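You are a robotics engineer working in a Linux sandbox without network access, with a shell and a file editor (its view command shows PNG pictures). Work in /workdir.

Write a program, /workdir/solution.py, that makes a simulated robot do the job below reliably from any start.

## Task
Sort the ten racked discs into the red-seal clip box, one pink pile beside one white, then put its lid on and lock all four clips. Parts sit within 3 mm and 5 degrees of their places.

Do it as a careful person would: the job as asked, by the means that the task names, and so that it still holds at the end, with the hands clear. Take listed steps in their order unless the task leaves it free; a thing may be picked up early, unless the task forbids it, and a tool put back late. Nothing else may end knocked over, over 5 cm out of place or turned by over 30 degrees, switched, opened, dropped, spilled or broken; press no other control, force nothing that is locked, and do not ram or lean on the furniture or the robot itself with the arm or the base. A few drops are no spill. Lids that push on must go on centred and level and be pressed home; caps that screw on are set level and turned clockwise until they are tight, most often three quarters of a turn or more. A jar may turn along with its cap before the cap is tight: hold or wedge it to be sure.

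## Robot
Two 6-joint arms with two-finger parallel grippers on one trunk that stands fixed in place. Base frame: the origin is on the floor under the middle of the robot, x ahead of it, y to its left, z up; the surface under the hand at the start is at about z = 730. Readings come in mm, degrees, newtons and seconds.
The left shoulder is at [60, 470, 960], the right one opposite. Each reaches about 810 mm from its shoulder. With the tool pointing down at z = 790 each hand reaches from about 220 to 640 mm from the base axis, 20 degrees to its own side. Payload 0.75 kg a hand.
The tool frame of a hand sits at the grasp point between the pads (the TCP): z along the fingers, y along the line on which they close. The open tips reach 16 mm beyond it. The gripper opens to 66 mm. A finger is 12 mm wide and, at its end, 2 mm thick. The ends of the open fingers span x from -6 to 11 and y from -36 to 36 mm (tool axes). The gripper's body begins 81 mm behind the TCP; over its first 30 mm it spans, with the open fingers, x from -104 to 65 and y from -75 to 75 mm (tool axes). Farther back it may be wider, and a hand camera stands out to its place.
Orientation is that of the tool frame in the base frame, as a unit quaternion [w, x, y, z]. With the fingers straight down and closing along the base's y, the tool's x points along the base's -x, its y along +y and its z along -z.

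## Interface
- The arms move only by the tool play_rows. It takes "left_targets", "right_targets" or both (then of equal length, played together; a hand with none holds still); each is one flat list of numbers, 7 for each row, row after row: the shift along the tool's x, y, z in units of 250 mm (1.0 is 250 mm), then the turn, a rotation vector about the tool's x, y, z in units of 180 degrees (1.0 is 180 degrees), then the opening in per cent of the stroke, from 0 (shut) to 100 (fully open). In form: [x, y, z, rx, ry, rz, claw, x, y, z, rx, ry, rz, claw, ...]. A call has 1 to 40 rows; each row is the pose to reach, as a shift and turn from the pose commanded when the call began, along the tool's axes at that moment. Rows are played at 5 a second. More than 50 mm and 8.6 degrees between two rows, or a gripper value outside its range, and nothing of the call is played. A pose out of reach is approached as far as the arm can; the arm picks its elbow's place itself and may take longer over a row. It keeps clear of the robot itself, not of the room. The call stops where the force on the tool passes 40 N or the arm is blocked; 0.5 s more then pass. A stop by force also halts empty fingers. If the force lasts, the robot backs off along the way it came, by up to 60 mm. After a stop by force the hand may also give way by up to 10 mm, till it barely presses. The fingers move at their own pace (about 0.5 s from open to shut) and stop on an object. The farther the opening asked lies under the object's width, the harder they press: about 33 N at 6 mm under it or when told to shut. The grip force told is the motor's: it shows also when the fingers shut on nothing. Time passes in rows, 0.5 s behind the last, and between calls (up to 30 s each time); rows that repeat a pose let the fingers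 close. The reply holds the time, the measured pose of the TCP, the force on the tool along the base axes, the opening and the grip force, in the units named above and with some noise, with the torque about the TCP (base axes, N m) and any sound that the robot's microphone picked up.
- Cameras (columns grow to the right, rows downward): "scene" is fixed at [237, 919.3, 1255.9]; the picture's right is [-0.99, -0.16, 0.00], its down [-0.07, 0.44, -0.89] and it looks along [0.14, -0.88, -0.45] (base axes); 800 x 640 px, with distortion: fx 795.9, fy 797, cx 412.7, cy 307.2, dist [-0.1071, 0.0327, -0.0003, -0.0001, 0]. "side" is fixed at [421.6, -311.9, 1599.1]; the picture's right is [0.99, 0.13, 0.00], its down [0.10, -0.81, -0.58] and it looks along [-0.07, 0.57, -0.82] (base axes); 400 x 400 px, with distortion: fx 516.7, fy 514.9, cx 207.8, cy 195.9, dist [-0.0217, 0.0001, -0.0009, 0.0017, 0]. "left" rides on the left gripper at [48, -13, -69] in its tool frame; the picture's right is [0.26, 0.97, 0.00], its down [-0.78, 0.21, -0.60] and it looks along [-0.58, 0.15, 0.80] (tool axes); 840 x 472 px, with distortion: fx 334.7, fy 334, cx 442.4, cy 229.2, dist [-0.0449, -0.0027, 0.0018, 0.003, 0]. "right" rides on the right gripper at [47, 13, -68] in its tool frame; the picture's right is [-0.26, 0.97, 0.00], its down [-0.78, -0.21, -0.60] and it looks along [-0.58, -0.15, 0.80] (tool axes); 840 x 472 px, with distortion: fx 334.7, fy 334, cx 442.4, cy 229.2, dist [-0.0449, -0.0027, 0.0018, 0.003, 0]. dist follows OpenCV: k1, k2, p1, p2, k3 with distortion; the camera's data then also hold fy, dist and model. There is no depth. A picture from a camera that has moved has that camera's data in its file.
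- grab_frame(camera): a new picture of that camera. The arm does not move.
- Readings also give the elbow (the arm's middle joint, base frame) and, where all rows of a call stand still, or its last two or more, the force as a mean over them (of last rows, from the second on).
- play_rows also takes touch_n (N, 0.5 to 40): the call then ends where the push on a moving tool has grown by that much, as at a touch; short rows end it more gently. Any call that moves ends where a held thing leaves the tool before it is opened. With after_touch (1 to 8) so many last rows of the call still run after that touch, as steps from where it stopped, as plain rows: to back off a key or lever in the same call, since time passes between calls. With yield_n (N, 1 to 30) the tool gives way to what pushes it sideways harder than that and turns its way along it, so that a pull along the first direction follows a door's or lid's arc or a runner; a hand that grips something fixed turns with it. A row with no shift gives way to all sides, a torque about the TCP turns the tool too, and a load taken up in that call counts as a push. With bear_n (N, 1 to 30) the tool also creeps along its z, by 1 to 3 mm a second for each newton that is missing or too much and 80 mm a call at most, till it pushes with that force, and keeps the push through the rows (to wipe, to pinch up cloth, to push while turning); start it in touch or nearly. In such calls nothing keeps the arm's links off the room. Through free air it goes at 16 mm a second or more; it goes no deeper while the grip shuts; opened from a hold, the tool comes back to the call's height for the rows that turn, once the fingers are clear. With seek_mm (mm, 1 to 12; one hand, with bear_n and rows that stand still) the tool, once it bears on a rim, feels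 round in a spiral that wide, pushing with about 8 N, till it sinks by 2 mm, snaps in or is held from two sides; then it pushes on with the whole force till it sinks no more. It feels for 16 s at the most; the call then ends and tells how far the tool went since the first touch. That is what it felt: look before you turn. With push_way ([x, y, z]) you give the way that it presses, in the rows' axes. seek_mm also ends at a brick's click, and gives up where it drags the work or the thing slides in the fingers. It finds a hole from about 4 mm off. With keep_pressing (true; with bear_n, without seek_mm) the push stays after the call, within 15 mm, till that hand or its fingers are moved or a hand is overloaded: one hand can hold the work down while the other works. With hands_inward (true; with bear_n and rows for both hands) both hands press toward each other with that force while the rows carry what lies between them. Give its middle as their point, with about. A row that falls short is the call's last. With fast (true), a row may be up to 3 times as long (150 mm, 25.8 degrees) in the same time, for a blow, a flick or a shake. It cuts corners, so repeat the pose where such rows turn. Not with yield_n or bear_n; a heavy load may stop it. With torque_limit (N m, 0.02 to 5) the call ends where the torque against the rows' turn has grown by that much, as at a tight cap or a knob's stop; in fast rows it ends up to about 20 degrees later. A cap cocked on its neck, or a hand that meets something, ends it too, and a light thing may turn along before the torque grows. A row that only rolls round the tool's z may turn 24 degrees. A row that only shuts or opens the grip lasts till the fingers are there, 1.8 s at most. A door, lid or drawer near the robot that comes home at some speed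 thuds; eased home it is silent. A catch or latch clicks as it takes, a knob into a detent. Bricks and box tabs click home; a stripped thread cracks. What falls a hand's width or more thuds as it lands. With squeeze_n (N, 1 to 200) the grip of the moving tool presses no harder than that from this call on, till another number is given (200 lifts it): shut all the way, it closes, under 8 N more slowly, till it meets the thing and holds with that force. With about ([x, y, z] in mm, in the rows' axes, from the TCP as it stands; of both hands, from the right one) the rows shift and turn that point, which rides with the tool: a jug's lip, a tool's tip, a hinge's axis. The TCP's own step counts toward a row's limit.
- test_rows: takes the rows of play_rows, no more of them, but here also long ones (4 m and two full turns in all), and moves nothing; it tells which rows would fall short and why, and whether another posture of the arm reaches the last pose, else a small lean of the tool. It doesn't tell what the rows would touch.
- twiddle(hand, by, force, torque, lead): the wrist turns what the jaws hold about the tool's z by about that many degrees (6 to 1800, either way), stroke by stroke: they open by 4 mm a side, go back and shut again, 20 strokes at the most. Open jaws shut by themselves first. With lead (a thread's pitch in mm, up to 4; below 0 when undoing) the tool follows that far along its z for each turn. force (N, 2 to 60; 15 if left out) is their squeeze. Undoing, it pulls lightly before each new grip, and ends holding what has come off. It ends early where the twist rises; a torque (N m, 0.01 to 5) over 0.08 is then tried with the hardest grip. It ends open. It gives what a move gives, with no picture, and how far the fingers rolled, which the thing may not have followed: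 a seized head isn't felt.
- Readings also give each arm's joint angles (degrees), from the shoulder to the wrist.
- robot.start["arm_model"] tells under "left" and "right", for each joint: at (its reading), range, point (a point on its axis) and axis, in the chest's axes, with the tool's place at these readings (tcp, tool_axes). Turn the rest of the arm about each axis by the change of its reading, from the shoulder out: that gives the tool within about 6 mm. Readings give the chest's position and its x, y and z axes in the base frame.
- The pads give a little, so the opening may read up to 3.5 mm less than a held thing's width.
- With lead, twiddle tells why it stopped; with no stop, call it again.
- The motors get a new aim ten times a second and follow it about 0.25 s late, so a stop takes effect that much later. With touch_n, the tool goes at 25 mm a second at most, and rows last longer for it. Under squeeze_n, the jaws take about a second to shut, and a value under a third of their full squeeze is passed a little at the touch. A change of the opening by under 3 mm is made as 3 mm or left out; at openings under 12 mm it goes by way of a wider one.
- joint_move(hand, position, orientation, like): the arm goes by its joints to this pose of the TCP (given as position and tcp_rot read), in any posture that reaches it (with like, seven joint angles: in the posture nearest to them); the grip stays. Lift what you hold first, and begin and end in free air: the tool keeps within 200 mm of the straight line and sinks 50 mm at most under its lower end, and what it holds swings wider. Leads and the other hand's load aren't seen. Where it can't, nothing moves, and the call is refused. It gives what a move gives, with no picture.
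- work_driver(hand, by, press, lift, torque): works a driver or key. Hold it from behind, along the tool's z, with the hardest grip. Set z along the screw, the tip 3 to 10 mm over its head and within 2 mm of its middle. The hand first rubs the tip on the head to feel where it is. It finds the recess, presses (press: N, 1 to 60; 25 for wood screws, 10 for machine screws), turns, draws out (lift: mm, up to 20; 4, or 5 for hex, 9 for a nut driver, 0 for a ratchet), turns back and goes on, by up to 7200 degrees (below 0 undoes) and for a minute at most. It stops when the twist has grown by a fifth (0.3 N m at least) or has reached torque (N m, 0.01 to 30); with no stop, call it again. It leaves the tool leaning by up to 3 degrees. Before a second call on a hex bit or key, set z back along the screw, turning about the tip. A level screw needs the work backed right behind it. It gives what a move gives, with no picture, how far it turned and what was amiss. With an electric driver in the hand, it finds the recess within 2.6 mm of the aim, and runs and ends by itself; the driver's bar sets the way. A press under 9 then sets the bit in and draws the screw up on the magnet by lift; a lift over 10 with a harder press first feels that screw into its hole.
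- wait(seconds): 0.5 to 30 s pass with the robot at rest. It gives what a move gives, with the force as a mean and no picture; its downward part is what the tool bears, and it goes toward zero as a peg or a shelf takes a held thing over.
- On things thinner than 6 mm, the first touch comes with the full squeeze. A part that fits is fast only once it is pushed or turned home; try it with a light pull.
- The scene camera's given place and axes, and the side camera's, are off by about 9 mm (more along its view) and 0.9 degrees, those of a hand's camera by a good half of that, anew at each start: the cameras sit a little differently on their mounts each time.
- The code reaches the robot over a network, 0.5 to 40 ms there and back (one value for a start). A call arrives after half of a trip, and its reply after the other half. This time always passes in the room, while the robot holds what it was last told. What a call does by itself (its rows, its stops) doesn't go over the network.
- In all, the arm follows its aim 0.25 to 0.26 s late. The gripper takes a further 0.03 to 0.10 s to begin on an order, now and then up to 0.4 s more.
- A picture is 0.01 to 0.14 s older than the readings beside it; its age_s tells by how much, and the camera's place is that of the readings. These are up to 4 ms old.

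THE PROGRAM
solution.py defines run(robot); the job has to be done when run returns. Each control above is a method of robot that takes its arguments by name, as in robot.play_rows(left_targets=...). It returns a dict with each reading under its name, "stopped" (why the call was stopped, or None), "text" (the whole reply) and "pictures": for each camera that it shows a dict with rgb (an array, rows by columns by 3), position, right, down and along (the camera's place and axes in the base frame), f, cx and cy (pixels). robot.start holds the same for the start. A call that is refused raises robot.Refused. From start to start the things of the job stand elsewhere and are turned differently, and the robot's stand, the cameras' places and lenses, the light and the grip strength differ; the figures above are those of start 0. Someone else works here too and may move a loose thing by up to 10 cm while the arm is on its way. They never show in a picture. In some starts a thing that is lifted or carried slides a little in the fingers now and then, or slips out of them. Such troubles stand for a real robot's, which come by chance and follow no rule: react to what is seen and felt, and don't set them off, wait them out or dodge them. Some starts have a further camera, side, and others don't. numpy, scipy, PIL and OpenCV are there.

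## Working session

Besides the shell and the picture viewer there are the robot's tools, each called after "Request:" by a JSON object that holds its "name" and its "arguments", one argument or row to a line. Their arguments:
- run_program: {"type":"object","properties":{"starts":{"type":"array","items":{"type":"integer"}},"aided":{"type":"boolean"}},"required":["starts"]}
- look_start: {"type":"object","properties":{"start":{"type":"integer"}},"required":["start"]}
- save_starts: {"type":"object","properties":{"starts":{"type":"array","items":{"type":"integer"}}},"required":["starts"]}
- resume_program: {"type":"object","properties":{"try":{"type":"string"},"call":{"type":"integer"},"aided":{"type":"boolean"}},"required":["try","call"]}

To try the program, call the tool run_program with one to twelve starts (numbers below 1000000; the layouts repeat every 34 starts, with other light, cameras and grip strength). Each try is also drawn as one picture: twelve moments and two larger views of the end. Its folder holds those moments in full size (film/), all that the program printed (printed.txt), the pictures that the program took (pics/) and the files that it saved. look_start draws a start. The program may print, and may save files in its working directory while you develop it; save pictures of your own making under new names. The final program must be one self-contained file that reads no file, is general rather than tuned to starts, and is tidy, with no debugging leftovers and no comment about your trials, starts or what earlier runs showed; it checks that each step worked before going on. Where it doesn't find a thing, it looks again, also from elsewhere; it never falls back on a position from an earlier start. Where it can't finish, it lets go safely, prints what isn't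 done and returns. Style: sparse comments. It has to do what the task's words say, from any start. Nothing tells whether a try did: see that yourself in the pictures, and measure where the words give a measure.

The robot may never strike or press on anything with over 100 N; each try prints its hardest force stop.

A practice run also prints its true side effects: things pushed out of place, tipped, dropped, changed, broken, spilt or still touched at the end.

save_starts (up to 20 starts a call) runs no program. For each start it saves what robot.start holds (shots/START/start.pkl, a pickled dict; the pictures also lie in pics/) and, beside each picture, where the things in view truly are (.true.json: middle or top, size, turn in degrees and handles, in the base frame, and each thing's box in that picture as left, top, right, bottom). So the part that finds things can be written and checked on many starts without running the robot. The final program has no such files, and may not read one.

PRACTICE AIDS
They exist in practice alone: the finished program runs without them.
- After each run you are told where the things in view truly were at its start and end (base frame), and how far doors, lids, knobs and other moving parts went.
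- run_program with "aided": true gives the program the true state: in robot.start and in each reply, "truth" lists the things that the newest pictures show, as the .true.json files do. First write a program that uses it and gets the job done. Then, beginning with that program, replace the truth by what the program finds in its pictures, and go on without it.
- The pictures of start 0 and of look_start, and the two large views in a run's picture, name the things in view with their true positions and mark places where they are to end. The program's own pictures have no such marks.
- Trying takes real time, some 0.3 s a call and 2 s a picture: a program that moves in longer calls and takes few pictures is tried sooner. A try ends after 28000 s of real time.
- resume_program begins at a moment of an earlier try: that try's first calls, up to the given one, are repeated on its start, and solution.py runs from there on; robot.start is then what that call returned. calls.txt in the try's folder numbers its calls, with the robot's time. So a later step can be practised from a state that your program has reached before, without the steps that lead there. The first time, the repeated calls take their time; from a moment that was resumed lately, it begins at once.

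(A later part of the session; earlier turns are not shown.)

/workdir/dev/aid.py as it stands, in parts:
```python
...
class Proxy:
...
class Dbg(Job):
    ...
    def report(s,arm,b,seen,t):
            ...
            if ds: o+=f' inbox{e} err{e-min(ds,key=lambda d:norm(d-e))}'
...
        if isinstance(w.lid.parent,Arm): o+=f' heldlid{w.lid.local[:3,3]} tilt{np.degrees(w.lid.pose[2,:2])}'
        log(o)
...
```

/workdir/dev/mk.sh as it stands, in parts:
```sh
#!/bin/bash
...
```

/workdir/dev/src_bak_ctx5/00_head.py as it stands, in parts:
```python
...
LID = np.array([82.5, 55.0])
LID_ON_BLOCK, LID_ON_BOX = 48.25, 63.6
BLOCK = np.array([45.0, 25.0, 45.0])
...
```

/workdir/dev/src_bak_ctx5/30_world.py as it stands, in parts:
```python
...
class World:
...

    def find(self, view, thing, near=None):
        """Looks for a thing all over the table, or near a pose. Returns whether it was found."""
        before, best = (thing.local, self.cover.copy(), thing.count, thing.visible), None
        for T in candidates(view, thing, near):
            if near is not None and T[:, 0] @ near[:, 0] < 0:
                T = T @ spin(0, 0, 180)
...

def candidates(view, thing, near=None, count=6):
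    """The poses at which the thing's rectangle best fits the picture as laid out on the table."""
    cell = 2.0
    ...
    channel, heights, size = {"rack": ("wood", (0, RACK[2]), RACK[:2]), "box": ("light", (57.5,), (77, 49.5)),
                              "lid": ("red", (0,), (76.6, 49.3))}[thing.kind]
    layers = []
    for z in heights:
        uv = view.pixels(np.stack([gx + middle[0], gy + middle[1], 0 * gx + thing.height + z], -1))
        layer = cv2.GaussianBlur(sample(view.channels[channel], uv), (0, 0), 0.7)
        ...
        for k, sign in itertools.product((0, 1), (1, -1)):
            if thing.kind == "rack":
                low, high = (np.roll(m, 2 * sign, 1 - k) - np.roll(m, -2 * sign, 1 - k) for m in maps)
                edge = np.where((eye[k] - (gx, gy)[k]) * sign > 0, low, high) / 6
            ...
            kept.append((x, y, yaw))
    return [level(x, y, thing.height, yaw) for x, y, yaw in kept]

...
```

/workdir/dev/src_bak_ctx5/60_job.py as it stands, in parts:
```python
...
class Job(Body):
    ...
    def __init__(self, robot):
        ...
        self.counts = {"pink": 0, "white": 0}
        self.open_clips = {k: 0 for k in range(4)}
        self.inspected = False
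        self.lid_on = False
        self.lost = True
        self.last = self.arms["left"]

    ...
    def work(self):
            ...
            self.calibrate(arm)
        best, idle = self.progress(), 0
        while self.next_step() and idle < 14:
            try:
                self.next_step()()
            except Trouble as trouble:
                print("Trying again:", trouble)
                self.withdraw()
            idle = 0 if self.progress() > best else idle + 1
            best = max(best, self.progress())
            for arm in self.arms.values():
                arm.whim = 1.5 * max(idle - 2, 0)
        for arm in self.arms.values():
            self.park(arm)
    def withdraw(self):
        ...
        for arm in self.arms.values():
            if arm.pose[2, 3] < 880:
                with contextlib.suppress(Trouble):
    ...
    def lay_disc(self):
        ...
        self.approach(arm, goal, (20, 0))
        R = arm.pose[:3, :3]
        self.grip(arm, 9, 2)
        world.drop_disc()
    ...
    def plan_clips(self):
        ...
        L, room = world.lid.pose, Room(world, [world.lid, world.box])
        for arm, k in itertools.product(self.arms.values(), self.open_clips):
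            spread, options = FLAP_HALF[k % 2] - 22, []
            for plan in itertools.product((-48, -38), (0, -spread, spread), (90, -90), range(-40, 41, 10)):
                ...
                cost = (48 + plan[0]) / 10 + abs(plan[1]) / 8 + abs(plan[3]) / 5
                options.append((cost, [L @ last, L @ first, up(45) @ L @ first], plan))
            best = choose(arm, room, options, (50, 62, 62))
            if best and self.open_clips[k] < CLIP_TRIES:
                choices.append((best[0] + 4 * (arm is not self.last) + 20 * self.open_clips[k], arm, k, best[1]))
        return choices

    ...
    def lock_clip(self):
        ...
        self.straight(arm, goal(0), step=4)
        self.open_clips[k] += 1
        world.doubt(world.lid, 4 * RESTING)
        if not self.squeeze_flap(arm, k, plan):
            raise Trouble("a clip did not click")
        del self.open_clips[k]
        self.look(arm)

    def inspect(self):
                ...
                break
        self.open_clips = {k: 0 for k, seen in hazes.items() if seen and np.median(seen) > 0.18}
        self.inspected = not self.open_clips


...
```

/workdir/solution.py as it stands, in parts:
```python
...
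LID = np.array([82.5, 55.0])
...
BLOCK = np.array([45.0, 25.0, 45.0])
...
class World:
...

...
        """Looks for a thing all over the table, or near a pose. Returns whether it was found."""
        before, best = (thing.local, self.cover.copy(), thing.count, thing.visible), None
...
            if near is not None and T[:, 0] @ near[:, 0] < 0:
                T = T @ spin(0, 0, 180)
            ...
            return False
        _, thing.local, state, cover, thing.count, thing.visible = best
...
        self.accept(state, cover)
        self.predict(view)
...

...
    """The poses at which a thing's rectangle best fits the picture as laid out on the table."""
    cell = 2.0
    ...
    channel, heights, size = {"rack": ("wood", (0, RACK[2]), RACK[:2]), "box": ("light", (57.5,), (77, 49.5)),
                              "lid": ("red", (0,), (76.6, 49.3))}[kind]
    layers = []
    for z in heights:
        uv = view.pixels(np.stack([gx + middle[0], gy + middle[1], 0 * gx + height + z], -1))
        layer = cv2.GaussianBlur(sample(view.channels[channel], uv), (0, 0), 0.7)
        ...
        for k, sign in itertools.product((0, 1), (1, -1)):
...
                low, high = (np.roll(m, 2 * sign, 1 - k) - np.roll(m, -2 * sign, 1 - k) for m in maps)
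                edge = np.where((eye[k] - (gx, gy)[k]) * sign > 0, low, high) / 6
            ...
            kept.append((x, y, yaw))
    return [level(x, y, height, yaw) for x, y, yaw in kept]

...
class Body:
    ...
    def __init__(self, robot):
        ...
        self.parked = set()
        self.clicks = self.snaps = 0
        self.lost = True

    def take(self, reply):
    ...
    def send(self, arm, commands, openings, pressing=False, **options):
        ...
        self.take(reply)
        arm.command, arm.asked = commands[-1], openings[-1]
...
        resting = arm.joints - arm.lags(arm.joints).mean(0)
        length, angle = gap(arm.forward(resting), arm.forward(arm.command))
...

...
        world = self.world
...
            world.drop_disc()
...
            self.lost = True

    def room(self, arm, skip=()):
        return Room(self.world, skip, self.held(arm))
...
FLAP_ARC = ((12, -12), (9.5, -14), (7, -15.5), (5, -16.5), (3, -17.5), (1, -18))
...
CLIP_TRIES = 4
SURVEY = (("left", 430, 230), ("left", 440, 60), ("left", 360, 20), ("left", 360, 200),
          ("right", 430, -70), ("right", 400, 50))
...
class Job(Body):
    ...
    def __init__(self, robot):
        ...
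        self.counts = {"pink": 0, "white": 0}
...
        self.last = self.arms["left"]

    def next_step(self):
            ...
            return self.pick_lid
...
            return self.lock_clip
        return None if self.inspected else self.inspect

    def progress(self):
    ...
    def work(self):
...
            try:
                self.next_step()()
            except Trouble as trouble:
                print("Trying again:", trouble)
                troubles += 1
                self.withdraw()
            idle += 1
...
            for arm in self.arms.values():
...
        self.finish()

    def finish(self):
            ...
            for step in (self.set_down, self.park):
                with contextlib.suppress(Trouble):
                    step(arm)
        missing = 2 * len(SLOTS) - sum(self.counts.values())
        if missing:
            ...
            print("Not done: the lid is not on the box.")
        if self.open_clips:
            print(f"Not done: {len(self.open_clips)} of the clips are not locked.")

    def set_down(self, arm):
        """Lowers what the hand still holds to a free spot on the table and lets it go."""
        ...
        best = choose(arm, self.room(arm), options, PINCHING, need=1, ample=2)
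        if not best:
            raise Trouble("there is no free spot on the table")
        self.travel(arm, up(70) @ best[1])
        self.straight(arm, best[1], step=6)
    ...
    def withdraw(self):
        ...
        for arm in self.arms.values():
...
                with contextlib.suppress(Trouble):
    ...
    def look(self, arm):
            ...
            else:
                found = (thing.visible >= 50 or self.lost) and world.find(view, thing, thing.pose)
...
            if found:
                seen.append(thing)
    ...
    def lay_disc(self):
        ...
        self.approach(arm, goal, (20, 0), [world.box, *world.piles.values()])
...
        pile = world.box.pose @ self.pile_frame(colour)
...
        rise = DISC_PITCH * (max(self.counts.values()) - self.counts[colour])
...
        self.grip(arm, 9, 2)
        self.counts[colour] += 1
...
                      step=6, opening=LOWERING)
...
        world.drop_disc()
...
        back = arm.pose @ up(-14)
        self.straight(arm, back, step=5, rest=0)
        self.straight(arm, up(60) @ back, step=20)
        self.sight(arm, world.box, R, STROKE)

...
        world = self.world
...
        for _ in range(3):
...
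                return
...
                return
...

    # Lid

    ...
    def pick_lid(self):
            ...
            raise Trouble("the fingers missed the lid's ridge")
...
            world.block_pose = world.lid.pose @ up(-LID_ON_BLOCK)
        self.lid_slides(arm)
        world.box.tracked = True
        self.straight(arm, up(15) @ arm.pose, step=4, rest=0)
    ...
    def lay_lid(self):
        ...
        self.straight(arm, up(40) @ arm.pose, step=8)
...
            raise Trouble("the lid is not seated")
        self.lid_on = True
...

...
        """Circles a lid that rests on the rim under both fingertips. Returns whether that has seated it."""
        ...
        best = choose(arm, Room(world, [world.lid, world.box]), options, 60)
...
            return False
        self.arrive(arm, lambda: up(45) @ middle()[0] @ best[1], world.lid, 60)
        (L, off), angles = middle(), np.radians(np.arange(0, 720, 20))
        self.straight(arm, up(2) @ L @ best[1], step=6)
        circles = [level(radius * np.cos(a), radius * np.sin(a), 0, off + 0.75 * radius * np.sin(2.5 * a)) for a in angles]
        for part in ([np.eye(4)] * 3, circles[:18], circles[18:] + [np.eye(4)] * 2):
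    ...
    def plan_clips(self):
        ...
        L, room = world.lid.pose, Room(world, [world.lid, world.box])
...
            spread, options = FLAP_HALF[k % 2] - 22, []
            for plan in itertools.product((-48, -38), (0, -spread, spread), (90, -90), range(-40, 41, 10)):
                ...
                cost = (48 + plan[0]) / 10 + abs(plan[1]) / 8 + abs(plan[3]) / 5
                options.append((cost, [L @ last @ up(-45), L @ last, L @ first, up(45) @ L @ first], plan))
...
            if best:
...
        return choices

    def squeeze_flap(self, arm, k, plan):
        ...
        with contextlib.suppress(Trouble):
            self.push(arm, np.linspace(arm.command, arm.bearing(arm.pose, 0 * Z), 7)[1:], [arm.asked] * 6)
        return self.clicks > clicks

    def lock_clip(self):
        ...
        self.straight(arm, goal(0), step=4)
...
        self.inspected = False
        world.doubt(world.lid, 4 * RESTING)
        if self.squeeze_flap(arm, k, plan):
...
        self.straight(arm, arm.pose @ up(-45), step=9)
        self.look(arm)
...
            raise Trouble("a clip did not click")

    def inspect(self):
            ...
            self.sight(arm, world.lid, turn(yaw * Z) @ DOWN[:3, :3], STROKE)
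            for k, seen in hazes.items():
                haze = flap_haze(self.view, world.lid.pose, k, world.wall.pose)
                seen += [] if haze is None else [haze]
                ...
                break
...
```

```bash
cd /workdir && cat > /tmp/p3.py <<'E'
exec(open('/workdir/dev/sub.py').read())
sub('00',('LID_ON_BLOCK, LID_ON_BOX = 48.25, 63.6','LID_ON_TABLE, LID_ON_BLOCK, LID_ON_BOX = 7.5, 48.25, 63.6'))
sub('30',
 ('''    def find(self, view, thing, near=None):
        """Looks for a thing all over the table, or near a pose. Returns whether it was found."""''',
  '''    def find(self, view, thing, near=None, height=None):
        """Looks for a thing all over the table, or near a pose. Returns whether it was found."""'''),
 ('''        for T in candidates(view, thing, near):
''','''        for T in candidates(view, thing.kind, height or thing.height, near):
'''),
 ('''        _, thing.local, state, cover, thing.count, thing.visible = best
''','''        _, thing.local, state, cover, thing.count, thing.visible = best
        thing.height = height or thing.height
'''),
 ('def candidates(view, thing, near=None, count=6):\n    """The poses at which the thing\'s','def candidates(view, kind, height, near=None, count=6):\n    """The poses at which a thing\'s'),
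 ('(76.6, 49.3))}[thing.kind]','(76.6, 49.3))}[kind]'),
 ('0 * gx + thing.height + z','0 * gx + height + z'),
 ('            if thing.kind == "rack":\n                low','            if kind == "rack":\n                low'),
 ('level(x, y, thing.height, yaw) for','level(x, y, height, yaw) for'),
)
sub('50',
 ('''        arm.command, arm.asked = commands[-1], openings[-1]
''','''        arm.command, arm.asked = commands[-1], openings[-1]
        if "left the tool" in (reply["stopped"] or ""):
            self.lose(self.held(arm))
'''),
 ('''    def room(self, arm''','''    def lose(self, thing):
        """Notes that a thing has slipped out of the fingers."""
        world = self.world
        if thing is world.disc:
            world.drop_disc()
        elif thing is world.lid:
            world.place(thing, level(*thing.pose[:2, 3], thing.height, heading(thing.pose)), 10 * RESTING)
            self.lost = True

    def room(self, arm'''),
 ('        self.clicks = self.snaps = 0\n','        self.clicks = self.snaps = 0\n        self.lost = True\n'))
sub('60',
 ('''        self.open_clips = {k: 0 for k in range(4)}
        self.inspected = False
        self.lid_on = False
        self.lost = True
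''','''        self.open_clips = {0, 1, 2, 3}
        self.tries = [0] * 4
        self.lid_on = self.inspected = False
'''),
 ('''        if self.open_clips:
            return self.lock_clip if min(self.open_clips.values()) < CLIP_TRIES else None
        return None if self.inspected else self.inspect
''','''        if any(self.tries[k] < CLIP_TRIES for k in self.open_clips):
            return self.lock_clip
        return None if self.inspected else self.inspect
'''),
 ('''        best, idle = self.progress(), 0
        while self.next_step() and idle < 14:
            try:
                self.next_step()()
            except Trouble as trouble:
                print("Trying again:", trouble)
                self.withdraw()
            idle = 0 if self.progress() > best else idle + 1
            best = max(best, self.progress())
            for arm in self.arms.values():
                arm.whim = 1.5 * max(idle - 2, 0)
''','''        best, idle, troubles = self.progress(), 0, 0
        while self.next_step() and idle < 24 and troubles < 9:
            try:
                self.next_step()()
            except Trouble as trouble:
                print("Trying again:", trouble)
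                troubles += 1
                self.withdraw()
            idle += 1
            if self.progress() > best:
                best, idle, troubles = self.progress(), 0, 0
            for arm in self.arms.values():
                arm.whim = 3.0 * troubles
'''),
 ('if arm.pose[2, 3] < 880:','if arm.pose[2, 3] < 950:'),
 ('''                found = (thing.visible >= 50 or self.lost) and world.find(view, thing, thing.pose)
''','''                found = (thing.visible >= 50 or self.lost) and world.find(view, thing, thing.pose)
            if not found and self.lost and thing is world.lid and thing.local is not None and not self.lid_on:
                found = any(world.find(view, thing, height=TABLE + z) for z in (LID_ON_TABLE, LID_ON_BLOCK, LID_ON_BOX))
'''),
 ('''        self.lid_slides(arm)
''','''        if world.lid.height == TABLE + LID_ON_BLOCK:
            world.block_pose = world.lid.pose @ up(-LID_ON_BLOCK)
        self.lid_slides(arm)
'''),
 ('''        if not self.lid_seated(arm) and not (self.lid_misfit() < 5 and self.rub_lid(arm)):
''','''        if not self.lid_seated(arm) and not any(self.rub_lid(arm, radius) for radius in (4, 6)):
'''),
 ('def rub_lid(self, arm):','def rub_lid(self, arm, radius):'),
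 ('''        if not best:
            return False
        self.arrive(arm, lambda: up(45) @ middle()''','''        if not best or self.lid_misfit() > 9:
            return False
        self.arrive(arm, lambda: up(45) @ middle()'''),
 ('level(4 * np.cos(a), 4 * np.sin(a), 0, off + 3 * np.sin(2.5 * a))','level(radius * np.cos(a), radius * np.sin(a), 0, off + 0.75 * radius * np.sin(2.5 * a))'),
 ('''        for arm, k in itertools.product(self.arms.values(), self.open_clips):
''','''        for arm, k in itertools.product(self.arms.values(), (k for k in self.open_clips if self.tries[k] < CLIP_TRIES)):
'''),
 ('[L @ last, L @ first, up(45) @ L @ first], plan))','[L @ last @ up(-45), L @ last, L @ first, up(45) @ L @ first], plan))'),
 ('''            best = choose(arm, room, options, (50, 62, 62))
            if best and self.open_clips[k] < CLIP_TRIES:
                choices.append((best[0] + 4 * (arm is not self.last) + 20 * self.open_clips[k], arm, k, best[1]))
''','''            best = choose(arm, room, options, (50, 50, 62, 62))
            if best:
                choices.append((best[0] + 4 * (arm is not self.last) + 20 * self.tries[k], arm, k, best[1]))
'''),
 ('''        self.push(arm, np.linspace(arm.command, arm.bearing(arm.pose, 0 * Z), 7)[1:], [arm.asked] * 6)
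        self.straight(arm, arm.pose @ up(-45), step=9)
''','''        with contextlib.suppress(Trouble):
            self.push(arm, np.linspace(arm.command, arm.bearing(arm.pose, 0 * Z), 7)[1:], [arm.asked] * 6)
'''),
 ('''        self.open_clips[k] += 1
        world.doubt(world.lid, 4 * RESTING)
        if not self.squeeze_flap(arm, k, plan):
            raise Trouble("a clip did not click")
        del self.open_clips[k]
        self.look(arm)
''','''        self.tries[k] += 1
        self.inspected = False
        world.doubt(world.lid, 4 * RESTING)
        if self.squeeze_flap(arm, k, plan):
            self.open_clips.remove(k)
        self.straight(arm, arm.pose @ up(-45), step=9)
        self.look(arm)
        if k in self.open_clips:
            raise Trouble("a clip did not click")
'''),
 ('''        self.open_clips = {k: 0 for k, seen in hazes.items() if seen and np.median(seen) > 0.18}
        self.inspected = not self.open_clips
''','''        for k, seen in hazes.items():
            if seen and np.median(seen) > 0.18:
                self.open_clips.add(k)
                self.tries[k] = max(self.tries[k], CLIP_TRIES - 2)
        self.inspected = True
'''),
)
between('60','        R = arm.pose[:3, :3]\n        self.grip(arm, 9, 2)','    # Lid\n','''        R, (way, tilt, flip) = arm.pose[:3, :3], best[1]
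        pile = world.box.pose @ self.pile_frame(colour)
        aside = shift(np.clip(TIP[0] - world.disc.local[0, 3], -4, 4), 0, 0)
        rise = DISC_PITCH * (max(self.counts.values()) - self.counts[colour])
        slopes = np.linspace(74 - tilt, np.degrees(np.arcsin((13 + rise) / (2 * DISC_R))), 6)
        top = self.pile_frame(colour) @ up(DISC_T / 2) @ spin(90, 0, 0)
        self.grip(arm, 9, 2)
        self.counts[colour] += 1
        world.place(world.disc, inv(world.box.pose) @ leaning(pile, way, 90 - slopes[-1]) @ up(DISC_R), LEANING, world.box)
        self.straight(arm, *[letting_down(pile, slope, way, tilt, flip) @ aside for slope in slopes],
                      step=6, opening=LOWERING)
        self.steer_disc(arm, pile @ spin(0, 0, way))
        world.drop_disc()
        world.place(world.piles[colour], top, (3, 0.2, 3, 0.2, 0.01, 0.2), world.box)
        back = arm.pose @ up(-14)
        self.straight(arm, back, step=5, rest=0)
        self.straight(arm, up(60) @ back, step=20)
        self.sight(arm, world.box, R, STROKE)

    def steer_disc(self, arm, pile):
        """Rolls a disc that leans on the finger along the end wall, till it is over the middle of its pile."""
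        world = self.world
        pile = inv(world.box.pose) @ pile
        for _ in range(3):
            if world.disc not in self.look(arm):
                return
            frame = world.box.pose @ pile
            disc, finger = ((inv(frame) @ T)[1, 3] for T in (world.disc.pose, arm.pose @ shift(*TIP)))
            move = np.clip(-2 * disc, 2 * (disc - finger - 6), 2 * (disc - finger + 6))
            if abs(disc) < 0.7 or move * disc > -0.5:
                return
            self.straight(arm, shift(*move * frame[:3, 1]) @ arm.pose, step=2, rest=2)
            world.place(world.disc, shift(*move / 2 * pile[:3, 1]) @ world.disc.local, 0.6 * LEANING, world.box)

''')
sub('60',('CLIP_TRIES = 4\n','LEANING = np.array([2.2, 1.2, 0.8, 2.0, 0.01, 1.5])\nCLIP_TRIES = 4\n'))
sub('aid.py',("        if isinstance(w.lid.parent,Arm): o+=","""        if w.disc.parent is w.box and B is not None:
            e=w.disc.local[:3,3]; ds=[(apply(inv(B),t['centre']),t['tilt']) for t in s.robot.things if t['name']=='greeting disc' and 3<t['tilt']<177 and t['centre'][2]<765]
            o+=f' LEAN{e} slope{np.degrees(np.arccos(abs(w.disc.pose[2,1]))):.0f} finger{apply(inv(w.box.pose)@arm.pose,TIP)[1]:.1f} true'+' '.join(f'{p}T{t}' for p,t in ds)
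        if isinstance(w.lid.parent,Arm): o+="""))
E
python3 /tmp/p3.py; cat dev/src/*.py > solution.py && timeout 500 python3 dev/smoke.py 15 19 && cat > dev/discs.py <<'E'
def run(robot):
    j=Dbg(Proxy(robot)); j.stop_at='pick_lid'; guarded(j.work)
E
dev/mk.sh full
```

```text
15 calls 373 t=432 cpu=6 {'pink': 6, 'white': 4} True [] []
19 calls 388 t=476 cpu=7 {'pink': 6, 'white': 4} True [] [array([9., 0.]), array([16.,  0.])]
```

```bash
cd /workdir; ls; ls dev dev/src; wc -l dev/src/*.py; cat dev/mk.sh
```

```text
dev
log.txt
pics
runs
shots
solution.py
start0
dev:
a1.py
a10.py
a2.py
a3.py
a4.py
a5.py
a6.py
a7.py
a8.py
a9.py
aid.py
armerr.pkl
base0.py
clipaid.py
cyc.py
discs.py
e1.py
e10.py
e11.py
e12.py
e13.py
e14.py
e15.py
e16.py
e17.py
e18.py
e19.py
e2.py
e20.py
e21.py
e22.py
e23.py
e24.py
e3.py
e4.py
e5.py
e6.py
e7.py
e8.py
e9.py
finger.pkl
full.py
jolt.py
kraw.py
kst.py
kstat.py
lay.py
lg.sh
load.py
m.png
m1.png
mc.sh
mk.sh
mont.py
old
phase.py
piles.py
plot.py
rep.py
smoke.py
src
src_bak_ctx5
sub.py
summ.py
sumr.py
sweep.py
t1.py
t_flaps.py
t_haze.py
t_plan.py
t_plan2.py
t_search.py
t_wall.py
t_wall2.py
t_wall3.py
t_wall4.py
t_wall5.py
t_wall6.py
tile.py
vis0.py

dev/src:
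00_head.py
10_vision.py
20_arm.py
30_world.py
40_plan.py
50_robot.py
60_job.py
  119 dev/src/00_head.py
  291 dev/src/10_vision.py
  127 dev/src/20_arm.py
  340 dev/src/30_world.py
  150 dev/src/40_plan.py
  149 dev/src/50_robot.py
  667 dev/src/60_job.py
 1843 total
#!/bin/bash
cd /workdir; cat dev/src/*.py dev/aid.py dev/clipaid.py dev/$1.py > solution.py
```

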